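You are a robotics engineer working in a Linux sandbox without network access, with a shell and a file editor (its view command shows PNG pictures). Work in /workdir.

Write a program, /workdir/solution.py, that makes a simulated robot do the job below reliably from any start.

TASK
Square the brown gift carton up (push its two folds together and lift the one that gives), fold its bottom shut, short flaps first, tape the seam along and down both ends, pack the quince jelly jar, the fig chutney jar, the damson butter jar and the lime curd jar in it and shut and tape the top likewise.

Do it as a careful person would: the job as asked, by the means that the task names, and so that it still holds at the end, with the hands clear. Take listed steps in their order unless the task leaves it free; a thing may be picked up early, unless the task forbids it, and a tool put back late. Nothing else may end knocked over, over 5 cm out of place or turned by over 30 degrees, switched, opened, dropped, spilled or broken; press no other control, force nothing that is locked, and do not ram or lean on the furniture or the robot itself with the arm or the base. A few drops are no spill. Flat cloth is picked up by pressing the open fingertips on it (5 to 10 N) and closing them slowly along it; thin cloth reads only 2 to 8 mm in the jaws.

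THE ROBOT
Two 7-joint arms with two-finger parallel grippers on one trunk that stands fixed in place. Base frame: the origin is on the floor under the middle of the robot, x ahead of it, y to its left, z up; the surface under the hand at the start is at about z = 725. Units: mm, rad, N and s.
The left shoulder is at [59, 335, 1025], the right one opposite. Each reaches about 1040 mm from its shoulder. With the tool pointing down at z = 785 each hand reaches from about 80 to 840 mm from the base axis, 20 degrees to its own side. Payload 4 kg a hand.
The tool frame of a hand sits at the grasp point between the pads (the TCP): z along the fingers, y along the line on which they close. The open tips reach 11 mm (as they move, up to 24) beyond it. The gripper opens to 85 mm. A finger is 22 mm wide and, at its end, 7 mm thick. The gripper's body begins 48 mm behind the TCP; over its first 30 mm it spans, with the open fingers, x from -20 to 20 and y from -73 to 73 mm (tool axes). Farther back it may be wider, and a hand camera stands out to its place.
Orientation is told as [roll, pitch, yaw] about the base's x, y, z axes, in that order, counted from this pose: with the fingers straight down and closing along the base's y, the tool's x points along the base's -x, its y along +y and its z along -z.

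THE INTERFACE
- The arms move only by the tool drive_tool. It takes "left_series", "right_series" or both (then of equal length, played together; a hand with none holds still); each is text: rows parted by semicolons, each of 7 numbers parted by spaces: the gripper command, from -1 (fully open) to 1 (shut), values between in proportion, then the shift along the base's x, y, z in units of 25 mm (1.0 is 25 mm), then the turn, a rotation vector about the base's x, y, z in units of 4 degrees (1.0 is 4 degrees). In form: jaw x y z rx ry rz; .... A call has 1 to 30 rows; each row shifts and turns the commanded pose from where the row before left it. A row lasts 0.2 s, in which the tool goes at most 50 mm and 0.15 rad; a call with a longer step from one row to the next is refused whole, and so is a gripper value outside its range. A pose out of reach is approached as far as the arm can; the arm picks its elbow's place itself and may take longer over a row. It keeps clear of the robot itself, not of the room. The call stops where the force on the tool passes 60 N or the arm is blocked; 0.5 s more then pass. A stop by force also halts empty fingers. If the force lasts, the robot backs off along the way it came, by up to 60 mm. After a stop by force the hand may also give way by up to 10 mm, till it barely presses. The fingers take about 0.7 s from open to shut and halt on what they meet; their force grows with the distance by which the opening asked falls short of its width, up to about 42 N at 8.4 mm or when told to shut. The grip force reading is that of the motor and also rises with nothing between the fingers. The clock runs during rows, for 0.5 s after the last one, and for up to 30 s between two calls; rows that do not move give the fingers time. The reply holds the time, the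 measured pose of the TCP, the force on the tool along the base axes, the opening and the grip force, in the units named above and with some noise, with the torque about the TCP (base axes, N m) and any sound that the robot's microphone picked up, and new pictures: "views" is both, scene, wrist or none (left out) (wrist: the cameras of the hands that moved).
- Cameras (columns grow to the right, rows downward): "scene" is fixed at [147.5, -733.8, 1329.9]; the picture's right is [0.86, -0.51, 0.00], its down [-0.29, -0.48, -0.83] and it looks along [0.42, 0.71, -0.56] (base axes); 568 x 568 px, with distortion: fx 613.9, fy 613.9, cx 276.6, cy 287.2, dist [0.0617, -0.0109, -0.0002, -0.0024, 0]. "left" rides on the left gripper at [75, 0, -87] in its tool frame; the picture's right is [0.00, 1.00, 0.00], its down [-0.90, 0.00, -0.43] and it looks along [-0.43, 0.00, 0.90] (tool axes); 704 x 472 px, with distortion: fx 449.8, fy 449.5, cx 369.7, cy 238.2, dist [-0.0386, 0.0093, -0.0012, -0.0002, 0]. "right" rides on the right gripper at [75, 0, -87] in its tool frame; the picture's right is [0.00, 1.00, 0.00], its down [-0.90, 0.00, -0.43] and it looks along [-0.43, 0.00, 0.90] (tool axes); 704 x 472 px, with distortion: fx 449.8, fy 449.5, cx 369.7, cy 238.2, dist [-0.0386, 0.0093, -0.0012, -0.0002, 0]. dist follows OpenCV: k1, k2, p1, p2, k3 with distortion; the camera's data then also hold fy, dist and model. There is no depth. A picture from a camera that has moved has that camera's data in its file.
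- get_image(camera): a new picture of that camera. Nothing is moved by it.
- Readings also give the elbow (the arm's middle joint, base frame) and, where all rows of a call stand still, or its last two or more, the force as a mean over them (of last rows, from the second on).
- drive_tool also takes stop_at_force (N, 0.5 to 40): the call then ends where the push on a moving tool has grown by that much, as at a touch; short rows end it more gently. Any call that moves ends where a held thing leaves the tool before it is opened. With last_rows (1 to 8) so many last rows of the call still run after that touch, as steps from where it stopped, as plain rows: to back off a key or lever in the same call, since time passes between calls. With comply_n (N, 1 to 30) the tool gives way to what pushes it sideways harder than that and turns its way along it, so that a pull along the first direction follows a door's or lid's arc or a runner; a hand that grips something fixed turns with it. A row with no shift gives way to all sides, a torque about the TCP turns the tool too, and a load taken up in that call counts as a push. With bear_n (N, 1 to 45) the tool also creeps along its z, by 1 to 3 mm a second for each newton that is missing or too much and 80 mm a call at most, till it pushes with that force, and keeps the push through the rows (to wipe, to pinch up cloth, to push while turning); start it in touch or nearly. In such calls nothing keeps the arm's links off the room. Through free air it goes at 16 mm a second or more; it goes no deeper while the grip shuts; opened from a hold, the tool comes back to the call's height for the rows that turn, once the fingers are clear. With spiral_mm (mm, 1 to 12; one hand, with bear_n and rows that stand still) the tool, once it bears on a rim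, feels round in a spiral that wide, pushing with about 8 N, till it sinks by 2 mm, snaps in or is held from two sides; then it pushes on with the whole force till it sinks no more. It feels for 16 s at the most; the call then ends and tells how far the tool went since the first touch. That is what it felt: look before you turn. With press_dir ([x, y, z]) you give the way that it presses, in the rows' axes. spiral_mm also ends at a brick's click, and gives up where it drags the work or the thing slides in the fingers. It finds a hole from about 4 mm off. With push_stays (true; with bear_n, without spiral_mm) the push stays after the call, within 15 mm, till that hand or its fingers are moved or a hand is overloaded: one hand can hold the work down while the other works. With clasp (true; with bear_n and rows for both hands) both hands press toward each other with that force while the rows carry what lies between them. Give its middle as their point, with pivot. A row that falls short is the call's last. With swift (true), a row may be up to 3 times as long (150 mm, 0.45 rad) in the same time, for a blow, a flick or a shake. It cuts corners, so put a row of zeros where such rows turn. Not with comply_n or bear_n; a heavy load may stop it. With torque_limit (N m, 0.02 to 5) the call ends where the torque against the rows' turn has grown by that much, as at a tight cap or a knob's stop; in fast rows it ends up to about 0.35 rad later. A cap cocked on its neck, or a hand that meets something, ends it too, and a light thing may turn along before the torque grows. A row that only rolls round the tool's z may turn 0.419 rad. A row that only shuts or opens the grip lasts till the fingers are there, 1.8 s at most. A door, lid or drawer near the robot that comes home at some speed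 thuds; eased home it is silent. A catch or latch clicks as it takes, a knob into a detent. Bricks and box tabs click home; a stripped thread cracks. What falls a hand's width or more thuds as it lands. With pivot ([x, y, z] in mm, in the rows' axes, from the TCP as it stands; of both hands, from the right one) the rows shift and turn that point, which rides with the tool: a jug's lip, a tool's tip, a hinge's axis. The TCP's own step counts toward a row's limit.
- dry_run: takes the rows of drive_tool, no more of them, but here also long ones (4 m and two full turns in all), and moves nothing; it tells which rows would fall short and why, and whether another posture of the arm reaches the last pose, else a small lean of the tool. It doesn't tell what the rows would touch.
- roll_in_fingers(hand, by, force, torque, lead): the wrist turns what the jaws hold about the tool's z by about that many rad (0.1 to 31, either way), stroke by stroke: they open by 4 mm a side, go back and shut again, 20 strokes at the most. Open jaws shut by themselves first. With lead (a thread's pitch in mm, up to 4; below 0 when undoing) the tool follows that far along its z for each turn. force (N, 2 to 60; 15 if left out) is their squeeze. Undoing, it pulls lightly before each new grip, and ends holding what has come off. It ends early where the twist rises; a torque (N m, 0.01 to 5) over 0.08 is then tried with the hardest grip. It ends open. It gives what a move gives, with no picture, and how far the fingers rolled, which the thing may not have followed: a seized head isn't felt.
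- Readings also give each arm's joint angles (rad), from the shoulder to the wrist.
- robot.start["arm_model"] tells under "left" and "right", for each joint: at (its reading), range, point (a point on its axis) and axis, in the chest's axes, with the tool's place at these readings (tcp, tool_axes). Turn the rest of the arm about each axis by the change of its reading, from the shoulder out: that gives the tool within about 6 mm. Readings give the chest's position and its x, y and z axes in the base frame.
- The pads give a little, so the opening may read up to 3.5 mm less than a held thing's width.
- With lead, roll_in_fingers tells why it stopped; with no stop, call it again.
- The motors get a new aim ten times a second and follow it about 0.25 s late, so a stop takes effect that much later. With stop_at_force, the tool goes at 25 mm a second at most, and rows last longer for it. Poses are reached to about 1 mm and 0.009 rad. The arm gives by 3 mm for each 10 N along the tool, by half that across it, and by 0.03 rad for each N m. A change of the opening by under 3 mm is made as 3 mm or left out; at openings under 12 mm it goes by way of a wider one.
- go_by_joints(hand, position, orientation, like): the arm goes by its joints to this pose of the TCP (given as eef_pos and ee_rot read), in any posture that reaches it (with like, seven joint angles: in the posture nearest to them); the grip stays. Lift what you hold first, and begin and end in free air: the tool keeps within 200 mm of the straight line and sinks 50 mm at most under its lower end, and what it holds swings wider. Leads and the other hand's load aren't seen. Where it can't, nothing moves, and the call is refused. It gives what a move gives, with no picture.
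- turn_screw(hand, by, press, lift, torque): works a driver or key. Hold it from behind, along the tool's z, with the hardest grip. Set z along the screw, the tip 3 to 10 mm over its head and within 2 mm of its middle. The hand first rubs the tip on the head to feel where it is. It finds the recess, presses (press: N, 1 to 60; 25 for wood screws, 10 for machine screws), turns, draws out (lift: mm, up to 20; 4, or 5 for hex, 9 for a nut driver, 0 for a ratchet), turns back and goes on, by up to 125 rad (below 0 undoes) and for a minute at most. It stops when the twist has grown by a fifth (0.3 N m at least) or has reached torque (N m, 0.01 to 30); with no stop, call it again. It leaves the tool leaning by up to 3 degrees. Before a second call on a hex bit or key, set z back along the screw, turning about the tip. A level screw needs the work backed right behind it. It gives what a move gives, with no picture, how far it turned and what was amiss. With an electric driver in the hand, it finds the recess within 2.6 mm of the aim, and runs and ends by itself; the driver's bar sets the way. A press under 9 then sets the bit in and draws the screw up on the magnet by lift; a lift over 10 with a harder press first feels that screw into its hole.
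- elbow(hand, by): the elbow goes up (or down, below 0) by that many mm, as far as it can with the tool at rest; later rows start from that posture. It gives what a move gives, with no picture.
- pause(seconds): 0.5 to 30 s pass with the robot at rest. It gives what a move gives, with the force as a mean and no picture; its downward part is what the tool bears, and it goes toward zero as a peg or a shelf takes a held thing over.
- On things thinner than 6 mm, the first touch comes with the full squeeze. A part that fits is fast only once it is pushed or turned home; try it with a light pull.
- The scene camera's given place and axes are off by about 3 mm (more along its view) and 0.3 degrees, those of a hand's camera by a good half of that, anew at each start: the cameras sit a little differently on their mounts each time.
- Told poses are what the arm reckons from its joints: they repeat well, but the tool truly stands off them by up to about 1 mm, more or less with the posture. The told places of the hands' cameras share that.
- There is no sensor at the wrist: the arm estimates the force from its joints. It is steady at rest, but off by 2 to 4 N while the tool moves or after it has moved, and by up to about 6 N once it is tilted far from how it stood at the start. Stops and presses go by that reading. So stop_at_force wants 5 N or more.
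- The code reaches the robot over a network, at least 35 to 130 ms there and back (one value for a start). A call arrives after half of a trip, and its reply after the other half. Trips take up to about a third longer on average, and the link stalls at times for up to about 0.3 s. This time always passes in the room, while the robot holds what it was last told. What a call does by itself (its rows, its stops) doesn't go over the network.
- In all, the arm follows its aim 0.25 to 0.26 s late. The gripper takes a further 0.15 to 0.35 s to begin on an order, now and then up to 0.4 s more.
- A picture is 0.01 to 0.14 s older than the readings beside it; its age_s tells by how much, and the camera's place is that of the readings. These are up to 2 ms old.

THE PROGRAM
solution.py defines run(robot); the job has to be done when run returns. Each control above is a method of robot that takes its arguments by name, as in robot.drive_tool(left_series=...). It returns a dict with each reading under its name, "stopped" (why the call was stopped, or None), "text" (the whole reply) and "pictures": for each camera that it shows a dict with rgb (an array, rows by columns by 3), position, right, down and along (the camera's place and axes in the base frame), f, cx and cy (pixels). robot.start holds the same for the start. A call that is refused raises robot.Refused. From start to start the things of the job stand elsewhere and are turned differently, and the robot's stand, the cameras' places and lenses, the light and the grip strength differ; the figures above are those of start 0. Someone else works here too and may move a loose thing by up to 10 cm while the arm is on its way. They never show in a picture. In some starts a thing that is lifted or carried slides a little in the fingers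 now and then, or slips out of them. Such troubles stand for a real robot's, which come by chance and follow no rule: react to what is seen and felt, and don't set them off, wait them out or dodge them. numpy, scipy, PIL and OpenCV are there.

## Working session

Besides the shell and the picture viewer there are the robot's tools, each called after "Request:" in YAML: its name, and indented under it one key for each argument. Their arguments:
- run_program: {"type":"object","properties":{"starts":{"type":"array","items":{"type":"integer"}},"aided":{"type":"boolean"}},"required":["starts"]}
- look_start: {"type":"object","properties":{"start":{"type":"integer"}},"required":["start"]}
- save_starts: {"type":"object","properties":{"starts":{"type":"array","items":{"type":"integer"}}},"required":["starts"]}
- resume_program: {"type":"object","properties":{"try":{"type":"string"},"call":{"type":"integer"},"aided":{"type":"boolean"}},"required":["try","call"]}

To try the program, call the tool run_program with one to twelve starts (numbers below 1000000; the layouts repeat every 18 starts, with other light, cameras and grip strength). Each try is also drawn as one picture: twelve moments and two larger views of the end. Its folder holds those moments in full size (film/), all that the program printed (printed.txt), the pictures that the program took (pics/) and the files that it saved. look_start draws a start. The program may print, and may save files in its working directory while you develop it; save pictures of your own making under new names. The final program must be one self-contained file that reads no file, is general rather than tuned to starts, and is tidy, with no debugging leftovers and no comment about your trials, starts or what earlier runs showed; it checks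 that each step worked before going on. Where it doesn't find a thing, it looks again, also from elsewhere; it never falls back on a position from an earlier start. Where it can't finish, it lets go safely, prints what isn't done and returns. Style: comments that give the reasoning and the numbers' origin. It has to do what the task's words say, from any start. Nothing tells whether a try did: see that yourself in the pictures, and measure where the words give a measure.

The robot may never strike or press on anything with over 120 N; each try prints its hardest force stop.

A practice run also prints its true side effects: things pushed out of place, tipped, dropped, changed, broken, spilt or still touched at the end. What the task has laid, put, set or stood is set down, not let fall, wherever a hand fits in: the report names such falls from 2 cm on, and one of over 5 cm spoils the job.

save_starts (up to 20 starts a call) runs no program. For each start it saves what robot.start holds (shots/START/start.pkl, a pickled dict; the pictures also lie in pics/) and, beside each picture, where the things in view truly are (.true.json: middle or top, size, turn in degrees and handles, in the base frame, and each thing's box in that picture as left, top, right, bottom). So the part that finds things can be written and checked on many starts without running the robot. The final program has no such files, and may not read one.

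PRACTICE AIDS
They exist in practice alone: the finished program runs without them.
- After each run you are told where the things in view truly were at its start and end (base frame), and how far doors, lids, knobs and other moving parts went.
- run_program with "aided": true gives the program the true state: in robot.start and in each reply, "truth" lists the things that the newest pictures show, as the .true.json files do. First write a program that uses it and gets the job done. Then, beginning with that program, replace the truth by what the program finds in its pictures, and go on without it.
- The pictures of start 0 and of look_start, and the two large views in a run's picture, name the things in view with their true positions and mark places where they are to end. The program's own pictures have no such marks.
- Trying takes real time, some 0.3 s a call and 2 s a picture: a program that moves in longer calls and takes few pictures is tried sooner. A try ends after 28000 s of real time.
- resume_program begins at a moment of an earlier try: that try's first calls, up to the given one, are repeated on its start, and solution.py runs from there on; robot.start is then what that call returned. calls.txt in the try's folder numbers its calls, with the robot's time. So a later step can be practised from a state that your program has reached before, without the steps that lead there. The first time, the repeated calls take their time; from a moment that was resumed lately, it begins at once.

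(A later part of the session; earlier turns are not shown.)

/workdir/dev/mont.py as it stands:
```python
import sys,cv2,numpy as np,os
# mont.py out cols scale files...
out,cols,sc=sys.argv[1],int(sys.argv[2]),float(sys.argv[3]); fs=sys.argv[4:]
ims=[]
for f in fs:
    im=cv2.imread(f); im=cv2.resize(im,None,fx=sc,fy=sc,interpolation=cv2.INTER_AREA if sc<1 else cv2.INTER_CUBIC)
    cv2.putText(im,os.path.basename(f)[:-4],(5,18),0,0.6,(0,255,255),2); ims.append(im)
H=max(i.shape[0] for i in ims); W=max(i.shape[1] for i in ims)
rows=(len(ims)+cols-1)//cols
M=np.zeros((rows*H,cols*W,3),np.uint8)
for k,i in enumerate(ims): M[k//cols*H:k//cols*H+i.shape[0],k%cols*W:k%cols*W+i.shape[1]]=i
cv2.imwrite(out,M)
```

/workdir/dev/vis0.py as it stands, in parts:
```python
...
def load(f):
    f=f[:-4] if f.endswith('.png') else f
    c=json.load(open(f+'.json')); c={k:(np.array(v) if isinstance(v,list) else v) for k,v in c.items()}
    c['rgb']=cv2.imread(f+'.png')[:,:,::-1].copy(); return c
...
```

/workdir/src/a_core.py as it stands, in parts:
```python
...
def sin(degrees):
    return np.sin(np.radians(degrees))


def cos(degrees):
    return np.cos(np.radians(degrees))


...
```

View /workdir/tmp/m.png

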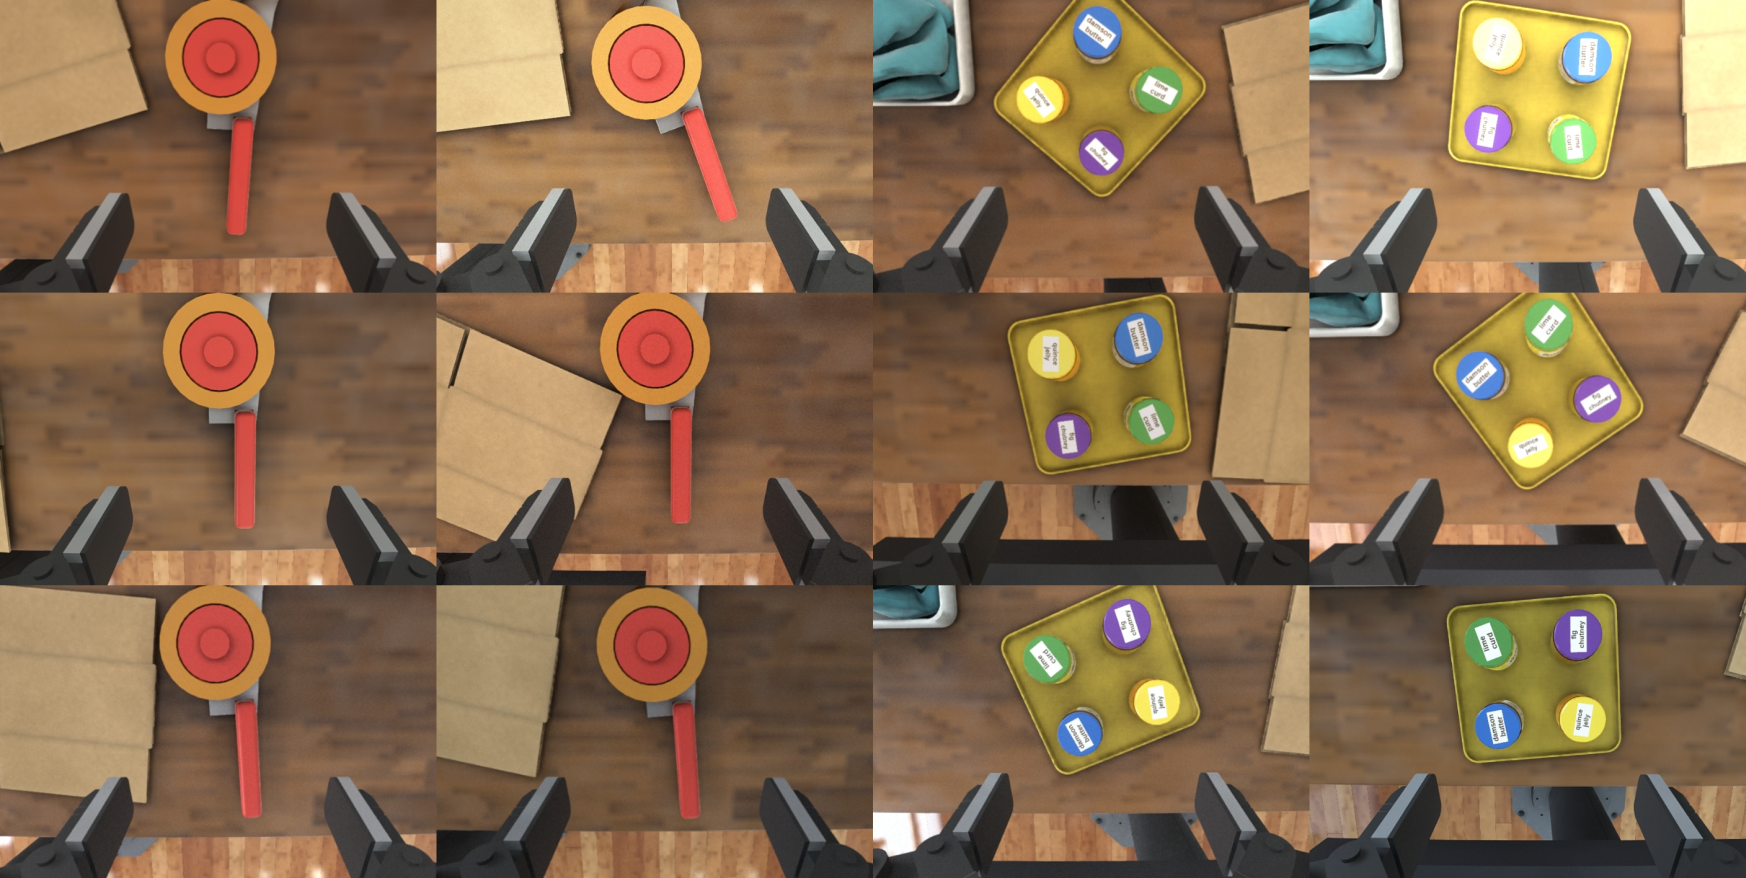

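```bash
cd /workdir; ls runs/020_start17 runs/020_start17/pics runs/023_start17/pics runs/028_start17/pics runs/043_start17/pics runs/045_start17/pics | head -150 | tr '\n' ' '; echo; cat runs/020_start17/printed.txt | cut -c1-200 | head -40; echo; cat runs/023_start17/printed.txt | cut -c1-220 | head -50; cat runs/028_start17/printed.txt | cut -c1-200 | head -40
```

```text
runs/020_start17: calls.txt film film.png pics printed.txt rec.pkl solution.py  runs/020_start17/pics: 000_left.json 000_left.png 000_right.json 000_right.png 000_scene.json 000_scene.png 025_scene.json 025_scene.png 026_scene.json 026_scene.png 030_scene.json 030_scene.png 035_scene.json 035_scene.png 036_scene.json 036_scene.png  runs/023_start17/pics: 039_scene.json 039_scene.png 050_scene.json 050_scene.png 054_scene.json 054_scene.png 056_scene.json 056_scene.png 057_scene.json 057_scene.png 059_scene.json 059_scene.png  runs/028_start17/pics: 077_scene.json 077_scene.png 082_scene.json 082_scene.png 083_scene.json 083_scene.png 084_scene.json 084_scene.png 086_scene.json 086_scene.png 088_scene.json 088_scene.png 090_scene.json 090_scene.png 092_right.json 092_right.png 092_scene.json 092_scene.png  runs/043_start17/pics: 175_scene.json 175_scene.png 176_scene.json 176_scene.png 177_scene.json 177_scene.png 178_scene.json 178_scene.png 179_scene.json 179_scene.png 181_scene.json 181_scene.png 183_scene.json 183_scene.png 185_left.json 185_left.png 188_scene.json 188_scene.png 191_left.json 191_left.png 191_scene.json 191_scene.png 193_left.json 193_left.png 196_scene.json 196_scene.png 199_left.json 199_left.png 199_scene.json 199_scene.png 200_left.json 200_left.png 203_scene.json 203_scene.png 206_left.json 206_left.png 206_scene.json 206_scene.png 208_left.json 208_left.png 211_scene.json 211_scene.png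 214_left.json 214_left.png 214_scene.json 214_scene.png 216_scene.json 216_scene.png 220_scene.json 220_scene.png 221_scene.json 221_scene.png 223_scene.json 223_scene.png 227_scene.json 227_scene.png 228_scene.json 228_scene.png 229_scene.json 229_scene.png 231_scene.json 231_scene.png 233_scene.json 233_scene.png 235_scene.json 235_scene.png  runs/045_start17/pics: 294_right.json 294_right.png 294_scene.json 294_scene.png 295_left.json 295_left.png 297_left.json 297_left.png 299_right.json 299_right.png 300_right.json 300_right.png 301_right.json 301_right.png 
[1] down LF=[0,1,1] RF=[2,1,0] c=[478, -160, 727] yaw=-97 tilt=0 LW=2 BW=178 
[2] touch LF=[1,1,4] RF=[1,2,6] c=[478, -160, 727] yaw=-97 tilt=0 LW=2 BW=178 
[5] push LF=[2,8,2] RF=[0,-7,0] c=[479, -160, 727] yaw=-98 tilt=0 LW=2 BW=178 
[6] lift LF=[2,7,0] RF=[0,-7,0] c=[479, -160, 740] yaw=-98 tilt=3 LW=2 BW=178 
[7] more12 LF=[2,15,-1] RF=[-1,-14,0] c=[480, -159, 740] yaw=-98 tilt=3 LW=2 BW=178 
[8] more16 LF=[2,21,1] RF=[-2,-20,-1] c=[480, -158, 749] yaw=-98 tilt=4 LW=2 BW=178 
[9] more20 LF=[3,23,3] RF=[-3,-22,2] c=[481, -159, 748] yaw=-98 tilt=13 LW=22 BW=158 
[10] to (40, 21) LF=[3,12,4] RF=[-1,-10,3] c=[480, -165, 758] yaw=-98 tilt=20 LW=43 BW=137 
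[11] to (60, 33) LF=[0,4,-1] RF=[0,-1,0] c=[477, -170, 771] yaw=-98 tilt=28 LW=61 BW=119 
[12] to (90, 53) LF=[1,3,-2] RF=[0,-2,1] c=[476, -177, 787] yaw=-98 tilt=36 LW=88 BW=92 
[13] to (110, 66) LF=[1,3,-2] RF=[-2,-1,1] c=[475, -184, 795] yaw=-98 tilt=44 LW=108 BW=72 
[14] to (125, 78) LF=[0,1,-2] RF=[-1,-2,1] c=[475, -187, 798] yaw=-97 tilt=47 LW=124 BW=56 
[15] to (100, 75) LF=[1,1,0] RF=[0,0,2] c=[477, -167, 768] yaw=-97 tilt=25 LW=99 BW=81 
[16] to (80, 72) LF=[1,0,0] RF=[2,1,1] c=[478, -159, 727] yaw=-98 tilt=0 LW=70 BW=110 
[17] to (60, 58) LF=[2,1,1] RF=[1,1,0] c=[477, -159, 727] yaw=-98 tilt=0 LW=65 BW=115 
[18] to (45, 45) LF=[-1,0,-1] RF=[1,1,1] c=[477, -159, 727] yaw=-98 tilt=0 LW=65 BW=115 
[19] free LF=[2,0,0] RF=[0,0,1] c=[477, -159, 727] yaw=-98 tilt=0 LW=65 BW=115 
[ 422. -212.  857.] [ 0.99049227 -0.13756837  0.        ]
pre t=52.7 left p=[333.6, -159.7, 918.7] r=[-1.569, 0.0, 0.653] F=[2.8, -1.6, -0.6] T=[0.17, 0.29, -0.89] w=0.0 gf=20.2 q=[1.712, 1.237, 0.614, 2.433, -0.468, -1.684, 0.857] stop=None
[23] at LF=[2,-1,-1] RF=[0,0,1] c=[529, -161, 727] yaw=-104 tilt=0 LW=41 BW=139 b:-0,-0,1,2 
[24] pinch LF=[2,-1,-1] RF=[0,0,1] c=[529, -161, 727] yaw=-104 tilt=0 LW=42 BW=138 b:-0,-0,1,1 
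pinch t=57.9 left p=[376.3, -216.0, 858.9] r=[-1.571, 0.0, 0.644] F=[1.7, -0.7, -1.4] T=[-0.02, 0.19, -0.71] w=0.0 gf=18.4 q=[1.639, 1.36, 0.607, 2.155, -0.463, -1.559, 0.904] stop=None
[25] lift LF=[3,-2,-2] RF=[0,0,1] c=[529, -161, 727] yaw=-104 tilt=0 LW=42 BW=138 b:-0,-0,1,1 
[26] up LF=[1,0,-1] RF=[1,1,0] c=[529, -161, 727] yaw=-104 tilt=0 LW=42 BW=138 b:-0,-0,1,1 
[27] turned LF=[4,-1,0] RF=[1,1,0] c=[529, -161, 727] yaw=-104 tilt=0 LW=42 BW=138 b:-0,-0,1,1 
 t=67.4 left p=[508.5, -159.0, 966.5] r=[-0.003, 0.794, 3.138] F=[3.9, -1.4, -0.3] T=[0.22, 0.55, -0.24] w=0.0 gf=18.6 q=[1.349, 0.716, 0.379, 1.428, 0.681, 0.761, -1.541] stop=None
[28] down LF=[1,0,-1] RF=[1,1,0] c=[529, -161, 727] yaw=-104 tilt=0 LW=42 BW=138 b:-0,-0,1,1 
    left [497.0, -107.0, 777.0] [-0.18, -0.72, 0.67] [462.0, -99.0, 777.0] -0.0
    right [451.0, -294.0, 774.0] [0.18, 0.72, -0.67] [416.0, -286.0, 774.0] -0.4
    front [482.0, -149.0, 727.0] [0.24, 0.97, 0.0] [448.0, -141.0, 727.0] 0.9
    back [457.0, -250.0, 824.0] [-0.24, -0.97, 0.0] [423.0, -241.0, 824.0] 1.4

[27] up LF=[2,0,-2] RF=[2,0,0] c=[477, -159, 727] yaw=-98 tilt=0 LW=60 BW=120 b:-0,-0,-0,-2 t:-1,-0,1,0 
    left [470.0, -100.0, 929.0] [0.86, -0.5, 0.04] [469.0, -99.0, 965.0] -0.0
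    right [468.0, -293.0, 936.0] [-0.86, 0.5, -0.04] [467.0, -292.0, 971.0] -0.0
    front [407.0, -161.0, 933.0] [0.0, 1.0, -0.03] [406.0, -160.0, 969.0] -0.0
    back [532.0, -231.0, 940.0] [0.0, -1.0, 0.03] [532.0, -230.0, 975.0] -1.8
[ 405.25644347 -220.          987.        ]
[31] R pinch LF=[-1,2,0] RF=[2,-1,2] c=[407, -163, 886] yaw=-90 tilt=88 LW=60 BW=120 b:-0,-0,1,-2 t:-1,-0,1,0 
 t=63.6 right p=[405.9, -220.9, 986.3] r=[0.0, 0.524, -1.571] F=[1.5, -0.6, 1.6] T=[-0.16, -0.27, -0.12] w=3.6 gf=21.4 q=[-0.906, 0.387, -1.014, 1.943, -0.239, 0.963, 1.639] stop=None
[32] shear 90 LF=[-2,-1,0] RF=[2,2,2] c=[389, -233, 886] yaw=-90 tilt=88 LW=90 BW=90 b:-0,-0,2,-2 t:-1,-0,1,0 
[33] shear 120 LF=[0,-3,-3] RF=[2,4,3] c=[408, -302, 887] yaw=-90 tilt=87 LW=119 BW=61 b:-0,-9,3,-3 t:-1,-0,1,0 
[34] shear 140 LF=[1,-7,-5] RF=[-2,7,4] c=[437, -336, 887] yaw=-88 tilt=86 LW=135 BW=45 b:-0,-16,4,-3 t:-1,-0,1,0 
[35] shear 155 LF=[10,-14,-4] RF=[-8,14,3] c=[458, -350, 886] yaw=-80 tilt=84 LW=135 BW=45 b:-0,-19,4,-8 t:-1,-0,1,0 
[36] shear 165 LF=[14,-13,-4] RF=[-14,14,3] c=[475, -358, 886] yaw=-72 tilt=83 LW=135 BW=45 b:-0,-20,1,-17 t:-1,-0,1,0 
[38] back LF=[-2,-1,-1] RF=[2,2,1] c=[389, -235, 887] yaw=-90 tilt=88 LW=91 BW=89 b:-0,-7,2,-3 t:-1,-0,1,0 
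[40] R off LF=[2,1,-2] RF=[0,0,2] c=[392, -230, 882] yaw=-90 tilt=86 LW=88 BW=92 b:-0,-7,1,-4 t:-1,-0,1,0 
[42] turned LF=[2,0,-1] RF=[2,0,0] c=[486, -299, 862] yaw=0 tilt=86 LW=84 BW=96 b:-0,-7,1,-4 t:-1,-0,1,0 
 t=86.9 left p=[509.3, -159.1, 968.4] r=[0.0, 0.791, 3.142] F=[1.5, -0.5, -1.2] T=[0.34, 0.39, -0.11] w=3.6 gf=22.2 q=[1.646, 0.867, 0.995, 1.436, -0.059, 0.654, -1.0] stop=None
[43] down LF=[3,-1,3] RF=[1,0,0] c=[486, -303, 845] yaw=0 tilt=90 LW=84 BW=96 b:-0,-7,1,-0 t:-1,-0,2,-0 
    left [397.0, -231.0, 888.0] [0.11, 0.99, 0.0] [396.0, -231.0, 924.0] -0.0
    right [590.0, -232.0, 891.0] [-0.11, -0.99, 0.0] [594.0, -233.0, 927.0] -7.0
    front [486.0, -303.0, 894.0] [-1.0, 0.0, -0.02] [485.0, -303.0, 929.0] 0.8
    back [501.0, -160.0, 893.0] [1.0, 0.0, 0.02] [501.0, -160.0, 929.0] -0.4
[45] L off LF=[2,0,-2] RF=[1,0,0] c=[488, -303, 844] yaw=0 tilt=90 LW=84 BW=96 b:-0,-7,1,-1 t:-1,-0,1,-0 
    left [398.0, -232.0, 888.0] [0.11, 0.99, 0.0] [398.0, -232.0, 924.0] -0.0
    right [592.0, -232.0, 888.0] [-0.11, -0.99, 0.0] [596.0, -232.0, 924.0] -7.0
    front [488.0, -303.0, 892.0] [-1.0, 0.0, 0.0] [488.0, -303.0, 928.0] 0.8
    back [503.0, -160.0, 892.0] [1.0, 0.0, 0.0] [503.0, -160.0, 928.0] -0.8
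[53] short off LF=[1,1,-1] RF=[2,0,0] c=[488, -302, 844] yaw=-1 tilt=90 LW=87 BW=93 b:54,60,-2,-4 
[ 493.   -230.25  892.  ] [ 0.99978751 -0.02061418  0.        ]
[57] L holds LF=[1,0,6] RF=[0,0,2] c=[488, -302, 844] yaw=-1 tilt=90 LW=87 BW=93 b:93,94,-2,-4 
[58] R long LF=[0,3,6] RF=[1,-4,5] c=[489, -298, 844] yaw=-1 tilt=90 LW=87 BW=93 b:94,95,22,-4 t:-1,-0,-1,3 
[59] R long LF=[1,2,6] RF=[-1,-1,9] c=[489, -299, 844] yaw=-1 tilt=90 LW=87 BW=93 b:94,95,84,-4 t:-1,-0,-1,3 
[ 493.25 -226.5   892.  ] [ 0.99988046 -0.01546207  0.        ]
[61] L out LF=[1,1,1] RF=[0,0,8] c=[489, -298, 844] yaw=-1 tilt=90 LW=87 BW=93 b:90,89,86,-4 t:-1,-0,-1,3 
[62] L ready LF=[0,1,0] RF=[0,0,8] c=[489, -298, 844] yaw=-1 tilt=90 LW=87 BW=93 b:90,89,86,-4 t:-1,-0,-1,3 
   clearance -7
[63] L long LF=[2,1,7] RF=[0,0,7] c=[492, -306, 844] yaw=2 tilt=90 LW=87 BW=93 b:90,89,87,71 t:-1,-0,2,-0 
   clearance -4
[64] L press LF=[3,1,10] RF=[2,1,4] c=[492, -307, 844] yaw=2 tilt=90 LW=87 BW=93 b:90,90,90,88 t:-1,-0,2,-0 
[-1.01561686 -3.23661417  0.14371499]
   clearance 1
[65] R off LF=[3,1,10] RF=[0,1,2] c=[492, -307, 844] yaw=2 tilt=90 LW=87 BW=93 b:90,90,90,88 t:-1,-0,2,-0 
```

```bash
cd /workdir; python dev/mont.py tmp/m.png 4 0.72 runs/020_start17/pics/025_scene.png runs/020_start17/pics/026_scene.png runs/023_start17/pics/039_scene.png runs/023_start17/pics/059_scene.png runs/028_start17/pics/092_right.png runs/043_start17/pics/191_left.png runs/045_start17/pics/297_left.png runs/045_start17/pics/301_right.png; cat dev/e20.py dev/e23.py 2>/dev/null | tail -20; tail -5 runs/023_start17/solution.py; tail -5 runs/028_start17/solution.py
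```

```text
    b.path(right=[rightR(f) for f in (0,15,30,45,60,70,80,86,91)],v=12,views='scene'); brief(b,'R long')
    C,X,Y=boxof(b,e); print(C,X)
    RL2=rv(Y*rad(-10))@frame(-Z,x=-X); W=50
    def leftL(phi,up=0):
        a,h=arc(phi,72-W/2); e=C-X*55+Y*(72-a-W/2)+Z*(h+up)
        return (e-RL2@A(11,0,20),RL2,jawof(W))
    p=b.cmd['left'][0]
    b.path(left=[(p-RL[:,2]*110,RL),(p+Z*130+Y*110-X*50,Rz(180)@R0,jawof(W)),(None,Rz(90)@R0),(None,RL2)],views='scene'); brief(b,'L out')
    b.path(left=[leftL(-30,up=70),leftL(-30)]); brief(b,'L ready')
    b.path(left=[leftL(f) for f in (0,15,30,45,60,70,80,84)],v=12,views='scene'); brief(b,'L long')
    b.go('left',b.cmd['left'][0]-Z*15,stop_at_force=10); brief(b,'L press'); print(b.pose('left')[0]-leftL(90)[0])
    b.go('right',b.cmd['right'][0]-RR[:,2]*100,views='scene'); brief(b,'R off')
    b.path(right=[(A(500,-450,1050),Rz(-180)@R0),(None,Rz(-90)@R0),(None,R0)],views='both')
def run(robot):
    b=Bot(Rec(robot,'023_start17',45)); square(b); stand(b); close(b)
def run(robot):
    b=Bot(Rec(robot,'034_start17',104)); square(b); stand(b); close(b); tape(b)
    p,R=b.cmd['right']; b.go('right',p+A(40,-200,80))
    p,R=b.cmd['left']
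    b.path(left=[(p+Z*80,R),(A(520,-60,1000),Rx(-20)@Rz(90)@R0,-1),(A(620,-100,960),Rx(-20)@Rz(179)@R0)],views='both'); brief(b,'look')
    b.go('left',hinge+pr+Z*30,Rr,views='scene',hold=2); brief(b,'turned'); b.show('',['left'])
    b.go('left',hinge+pr,Rr,v=8,views='scene',hold=2); brief(b,'down'); dump(b,'bottom')
    b.grip('left',jawof(40)); b.go('left',b.cmd['left'][0]-Rr[:,2]*60+Z*30,views='scene'); brief(b,'L off'); dump(b,'bottom')
def run(robot):
    b=Bot(Rec(robot,'022_start17',27)); square(b); stand(b)
    b.go('left',b.cmd['left'][0]-Z*15,stop_at_force=10); brief(b,'L press'); print(b.pose('left')[0]-leftL(90)[0])
    b.go('right',b.cmd['right'][0]-RR[:,2]*100,views='scene'); brief(b,'R off')
    b.path(right=[(A(500,-450,1050),Rz(-180)@R0),(None,Rz(-90)@R0),(None,R0)],views='both')
def run(robot):
    b=Bot(Rec(robot,'027_start17',52)); square(b); stand(b); close(b)
```

View /workdir/tmp/m.png

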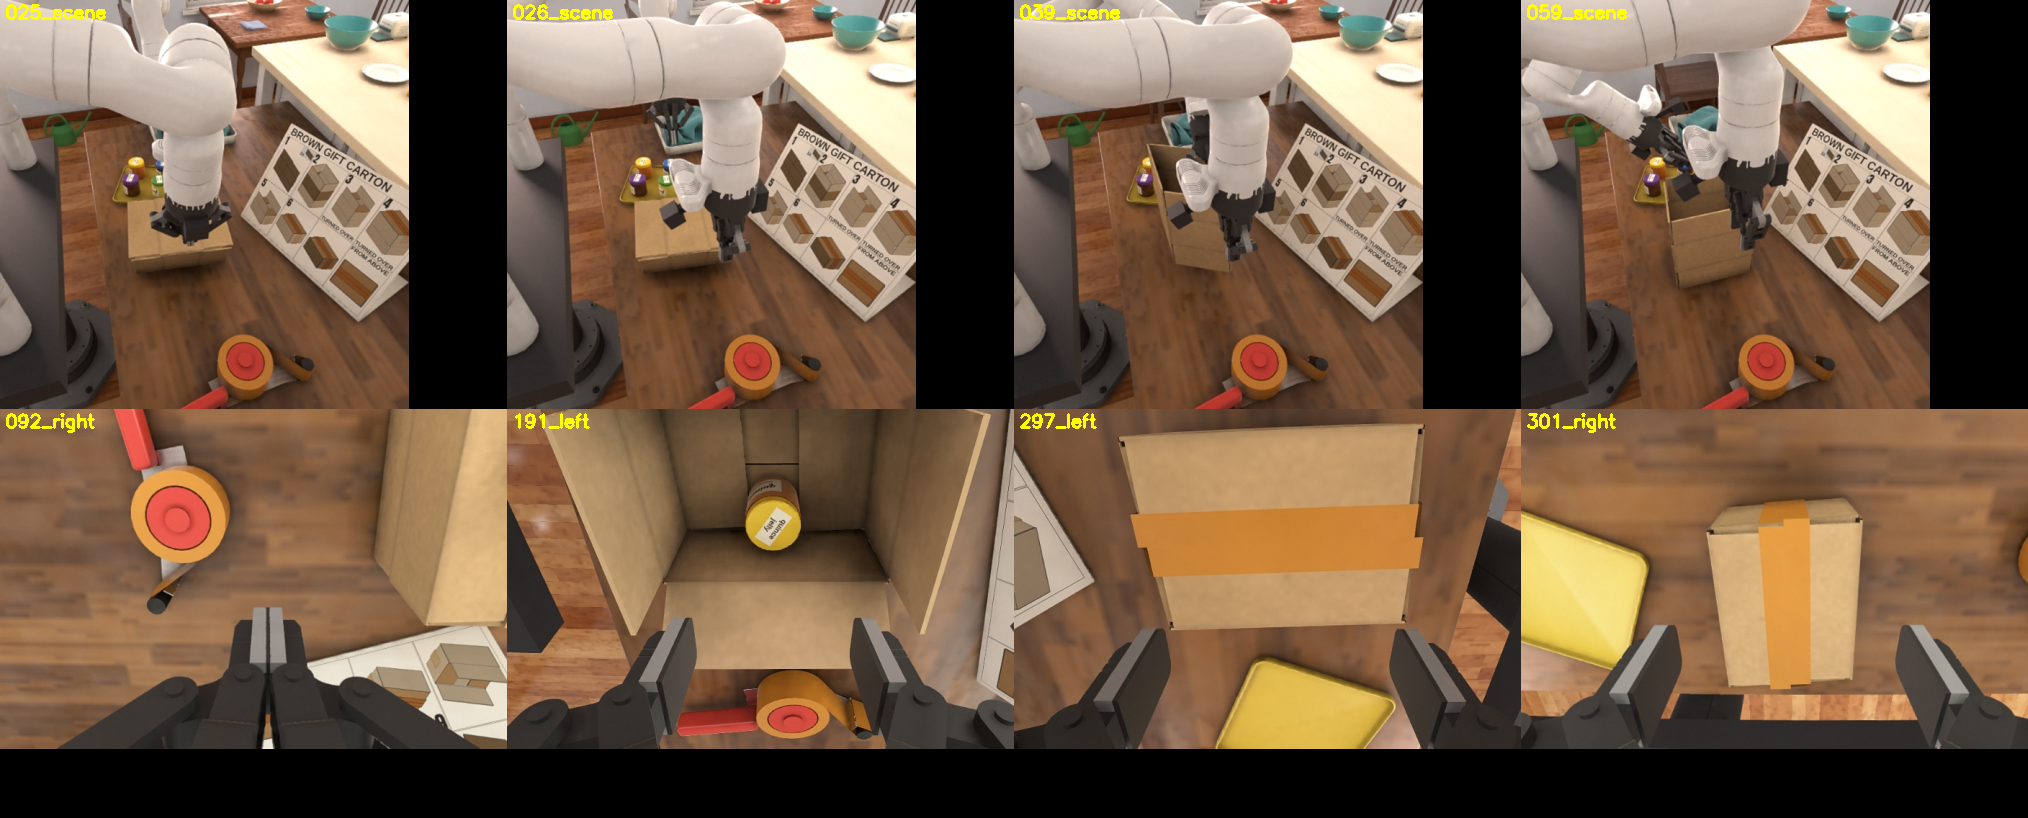

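```bash
cd /workdir; grep -v "^   # *$" runs/044_start17/printed.txt | sed -e 's/c=\[.*//' | cut -c1-130 | tr -s ' ' | head -75; python - <<'EOF'
import json,glob,numpy as np
for s in range(18):
    T={}
    for f in glob.glob(f'/workdir/shots/{s}/**/*.true.json',recursive=True):
        d=json.load(open(f)); d=d if isinstance(d,list) else d.get('things',d)
        for t in d: T[t['name']]=t
    c=T.get('brown gift carton'); g=T.get('red tape gun'); J=[t['centre'] for n,t in T.items() if n.endswith(' jar')]
    a=np.radians(c['yaw']); C=np.array(c['centre'][:2])+70*np.array([np.cos(a),np.sin(a)])
    tr=T.get('yellow jar tray')
    print(s,'flat',C.round(),c['yaw'],c['foot_top_z'][0],'gun',g and g['centre'][:2],g and g['yaw'],'minjar',min(j[1] for j in J) if J else None,len(J),'tray',tr and tr['centre'][:2],tr and tr['yaw'],'gap',g and J and min(j[1] for j in J)-g['centre'][1]-150)
EOF
```

```text
[2] Lpress LF=[1,3,7] RF=[0,0,2] 
[3] Lpress LF=[1,4,8] RF=[0,1,2] 
[4] Lpress LF=[0,4,9] RF=[0,0,2] 
[9] (120, -52, 102) rol=120.0,-53.0 T=0.05 w=22.1 LF=[0,3,9] RF=[-1,0,-4] 
[10] (112, -52, 102) rol=112.0,-52.3 T=0.0 w=22.1 LF=[0,3,9] RF=[-1,0,-2] 
[11] (108, -52, 102) rol=110.5,-53.3 T=-0.32 w=22.1 LF=[0,3,9] RF=[1,1,-2] 
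[12] (104, -52, 102) rol=109.2,-54.1 T=-0.44 w=22.1 LF=[0,3,9] RF=[3,1,-4] 
 # heard: rip
[13] (100, -52, 102) rol=106.4,-53.6 T=-0.77 w=22.3 LF=[0,3,9] RF=[4,0,-2] 
[14] (97, -52, 102) rol=104.6,-53.9 T=-0.67 w=22.3 LF=[0,3,9] RF=[4,0,-3] 
 # heard: snap, rip
[15] (97, -40, 102) rol=103.6,-42.2 T=-0.86 w=22.8 LF=[0,3,9] RF=[3,2,-3] 
 # heard: rip
[16] (97, -28, 102) rol=103.8,-30.9 T=-0.76 w=22.8 LF=[0,3,9] RF=[3,2,-2] 
[17] (97, -16, 102) rol=103.3,-18.3 T=-0.74 w=22.8 LF=[0,3,9] RF=[3,1,-3] 
 # heard: rip
[18] (97, -6, 102) rol=103.4,-8.7 T=-0.76 w=22.8 LF=[0,3,9] RF=[3,0,-3] 
 # heard: rip
 # stopped in row 16 (left hand): the held thing left the tool; the commanded pose is now the measured one
[19] (91, 10, 90) rol=92.1,13.9 T=0.04 w=22.1 LF=[1,3,3] RF=[-2,0,0] 
 # heard: rip
[20] (75, 10, 90) rol=74.3,13.4 T=0.18 w=22.1 LF=[0,2,2] RF=[-1,1,6] 
 # heard: rip
[21] (50, 10, 90) rol=48.8,13.2 T=0.24 w=22.1 LF=[0,2,2] RF=[-1,1,7] 
 # heard: rip
[22] (25, 10, 90) rol=24.5,13.3 T=0.33 w=22.1 LF=[0,2,2] RF=[0,0,8] 
[24] L side -2 LF=[1,1,-2] RF=[0,1,8] 
[25] L side -4 LF=[2,0,1] RF=[0,1,8] 
[26] L side -6 LF=[1,1,4] RF=[0,1,7] 
[27] L side -8 LF=[0,2,6] RF=[0,1,7] 
 # heard: rip, rip
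[28] (0, 8.5, 75) rol=-0.3,12.4 T=-0.17 w=22.1 LF=[1,2,6] RF=[-1,0,8] 
 # heard: rip
[29] (-25, 6.5, 60) rol=-24.3,10.9 T=-0.32 w=22.1 LF=[0,2,7] RF=[-1,1,5] 
 # heard: rip, rip
[30] (-50, 5, 50) rol=-48.1,10.5 T=-0.62 w=22.3 LF=[0,2,7] RF=[0,0,6] 
 # heard: rip
[31] (-75, 5, 35) rol=-72.5,8.9 T=-0.46 w=22.3 LF=[1,2,7] RF=[-2,0,3] 
 # heard: rip
[32] (-90, 5, 20) rol=-90.0,8.6 T=-0.54 w=22.3 LF=[0,2,7] RF=[0,-1,2] 
 # heard: rip
[33] (-104, -10, 20) rol=-109.3,-14.4 T=0.69 w=22.1 LF=[1,2,7] RF=[-6,-1,-3] 
 # heard: rip
[34] (-102, -25, 20) rol=-108.2,-30.9 T=0.84 w=22.3 LF=[1,2,7] RF=[-8,0,-2] 
 # heard: rip
[35] (-102, -40, 20) rol=-108.3,-45.5 T=0.76 w=22.3 LF=[0,2,7] RF=[-8,0,-2] 
 # heard: snap, rip
[36] (-102, -60, 20) rol=-108.2,-65.7 T=0.77 w=22.3 LF=[1,2,7] RF=[-9,1,-2] 
[37] (-118, -28, 70) rol=-118.1,-26.4 T=0.2 w=22.3 LF=[0,2,7] RF=[-2,2,-3] 
 # heard: snap
[38] (-114, -28, 70) rol=-117.5,-26.9 T=0.67 w=22.3 LF=[0,2,7] RF=[-5,1,-2] 
[40] L off LF=[1,0,-1] RF=[-2,0,-4] 
solution.py:296: RuntimeWarning: invalid value encountered in sqrt
 G=Rz(gyaw+(-20-gyaw)*t)@Ry(25*t*t)@Rx(75*t); return (pv+Z*(12*np.sqrt(1-G[2,2]**2)+lift)+G@(GRASP-PV),G@RG)
Traceback (most recent call last):
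 File "solution.py", line 330, in run
 b=Bot(Rec(robot)); b.jaw['left']=jawof(50); b.pic('scene'); b.truth['red tape gun']=dict(centre=[487,-570,754],yaw=11.); tape(
 ~~~~^
 File "solution.py", line 325, in tape
 b.path(right=[up(t) for t in(1,.8,.6,.45,.3,.2,.1,0)],w=0.08,v=12)
 ~~~~~~^^^^^^^^^^^^^^^^^^^^^^^^^^^^^^^^^^^^^^^^^^^^^^^^^^^^^^^^^^^^
 File "solution.py", line 167, in path2
 return _path(s,left=left,right=right,**kw)
 File "solution.py", line 47, in path
 n=max(n,int(np.ceil(np.linalg.norm(dp)/v-1e-6)),int(np.ceil(np.linalg.norm(dr)/w-1e-6)))
 ~~~^^^^^^^^^^^^^^^^^^^^^^^^^^^^^^^^^^^^
ValueError: cannot convert float NaN to integer
0 flat [ 543. -241.] -74.0 725.0 gun None None minjar 33.0 4 tray [531.0, 95.0] -132.0 gap None
1 flat [ 592. -254.] -84.0 725.0 gun None None minjar 39.0 4 tray [551.0, 89.0] 172.0 gap None
2 flat [ 443. -153.] 177.0 725.0 gun None None minjar 64.0 4 tray [398.0, 116.0] -169.0 gap None
3 flat [ 382. -193.] -118.0 725.0 gun [429.0, -421.0] -14.0 minjar 107.0 4 tray [512.0, 163.0] -162.0 gap 378.0
4 flat [ 389. -245.] -114.0 725.0 gun None None minjar 71.0 4 tray None None gap None
5 flat [ 462. -213.] -96.0 725.0 gun None None minjar 116.0 4 tray [454.0, 174.0] 22.0 gap None
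6 flat [ 502. -293.] -102.0 725.0 gun None None minjar 78.0 4 tray [409.0, 127.0] 5.0 gap None
7 flat [ 435. -151.] -115.0 725.0 gun None None minjar 144.0 4 tray [481.0, 196.0] 76.0 gap None
8 flat [ 486. -268.] -79.0 725.0 gun None None minjar 50.0 4 tray [497.0, 103.0] -106.0 gap None
9 flat [ 526. -177.] -73.0 725.0 gun None None minjar 91.0 4 tray [602.0, 135.0] -88.0 gap None
10 flat [ 501. -236.] -97.0 725.0 gun None None minjar 61.0 4 tray [424.0, 112.0] 102.0 gap None
11 flat [ 483. -197.] -106.0 725.0 gun None None minjar 80.0 4 tray [578.0, 139.0] -62.0 gap None
12 flat [ 561. -200.] -113.0 725.0 gun [525.0, -447.0] -27.0 minjar 85.0 4 tray None None gap 382.0
13 flat [ 542. -107.] -84.0 725.0 gun None None minjar 176.0 4 tray None None gap None
14 flat [ 487. -246.] -99.0 725.0 gun [520.0, -514.0] -3.0 minjar 44.0 4 tray [538.0, 95.0] -78.0 gap 408.0
15 flat [ 443. -299.] -91.0 725.0 gun [417.0, -553.0] -2.0 minjar -41.0 4 tray [544.0, 13.0] 108.0 gap 362.0
16 flat [ 534. -198.] -87.0 725.0 gun [468.0, -471.0] 5.0 minjar 86.0 4 tray [597.0, 133.0] -85.0 gap 407.0
17 flat [ 469. -229.] -97.0 725.0 gun None None minjar 42.0 4 tray [450.0, 99.0] -111.0 gap None
```

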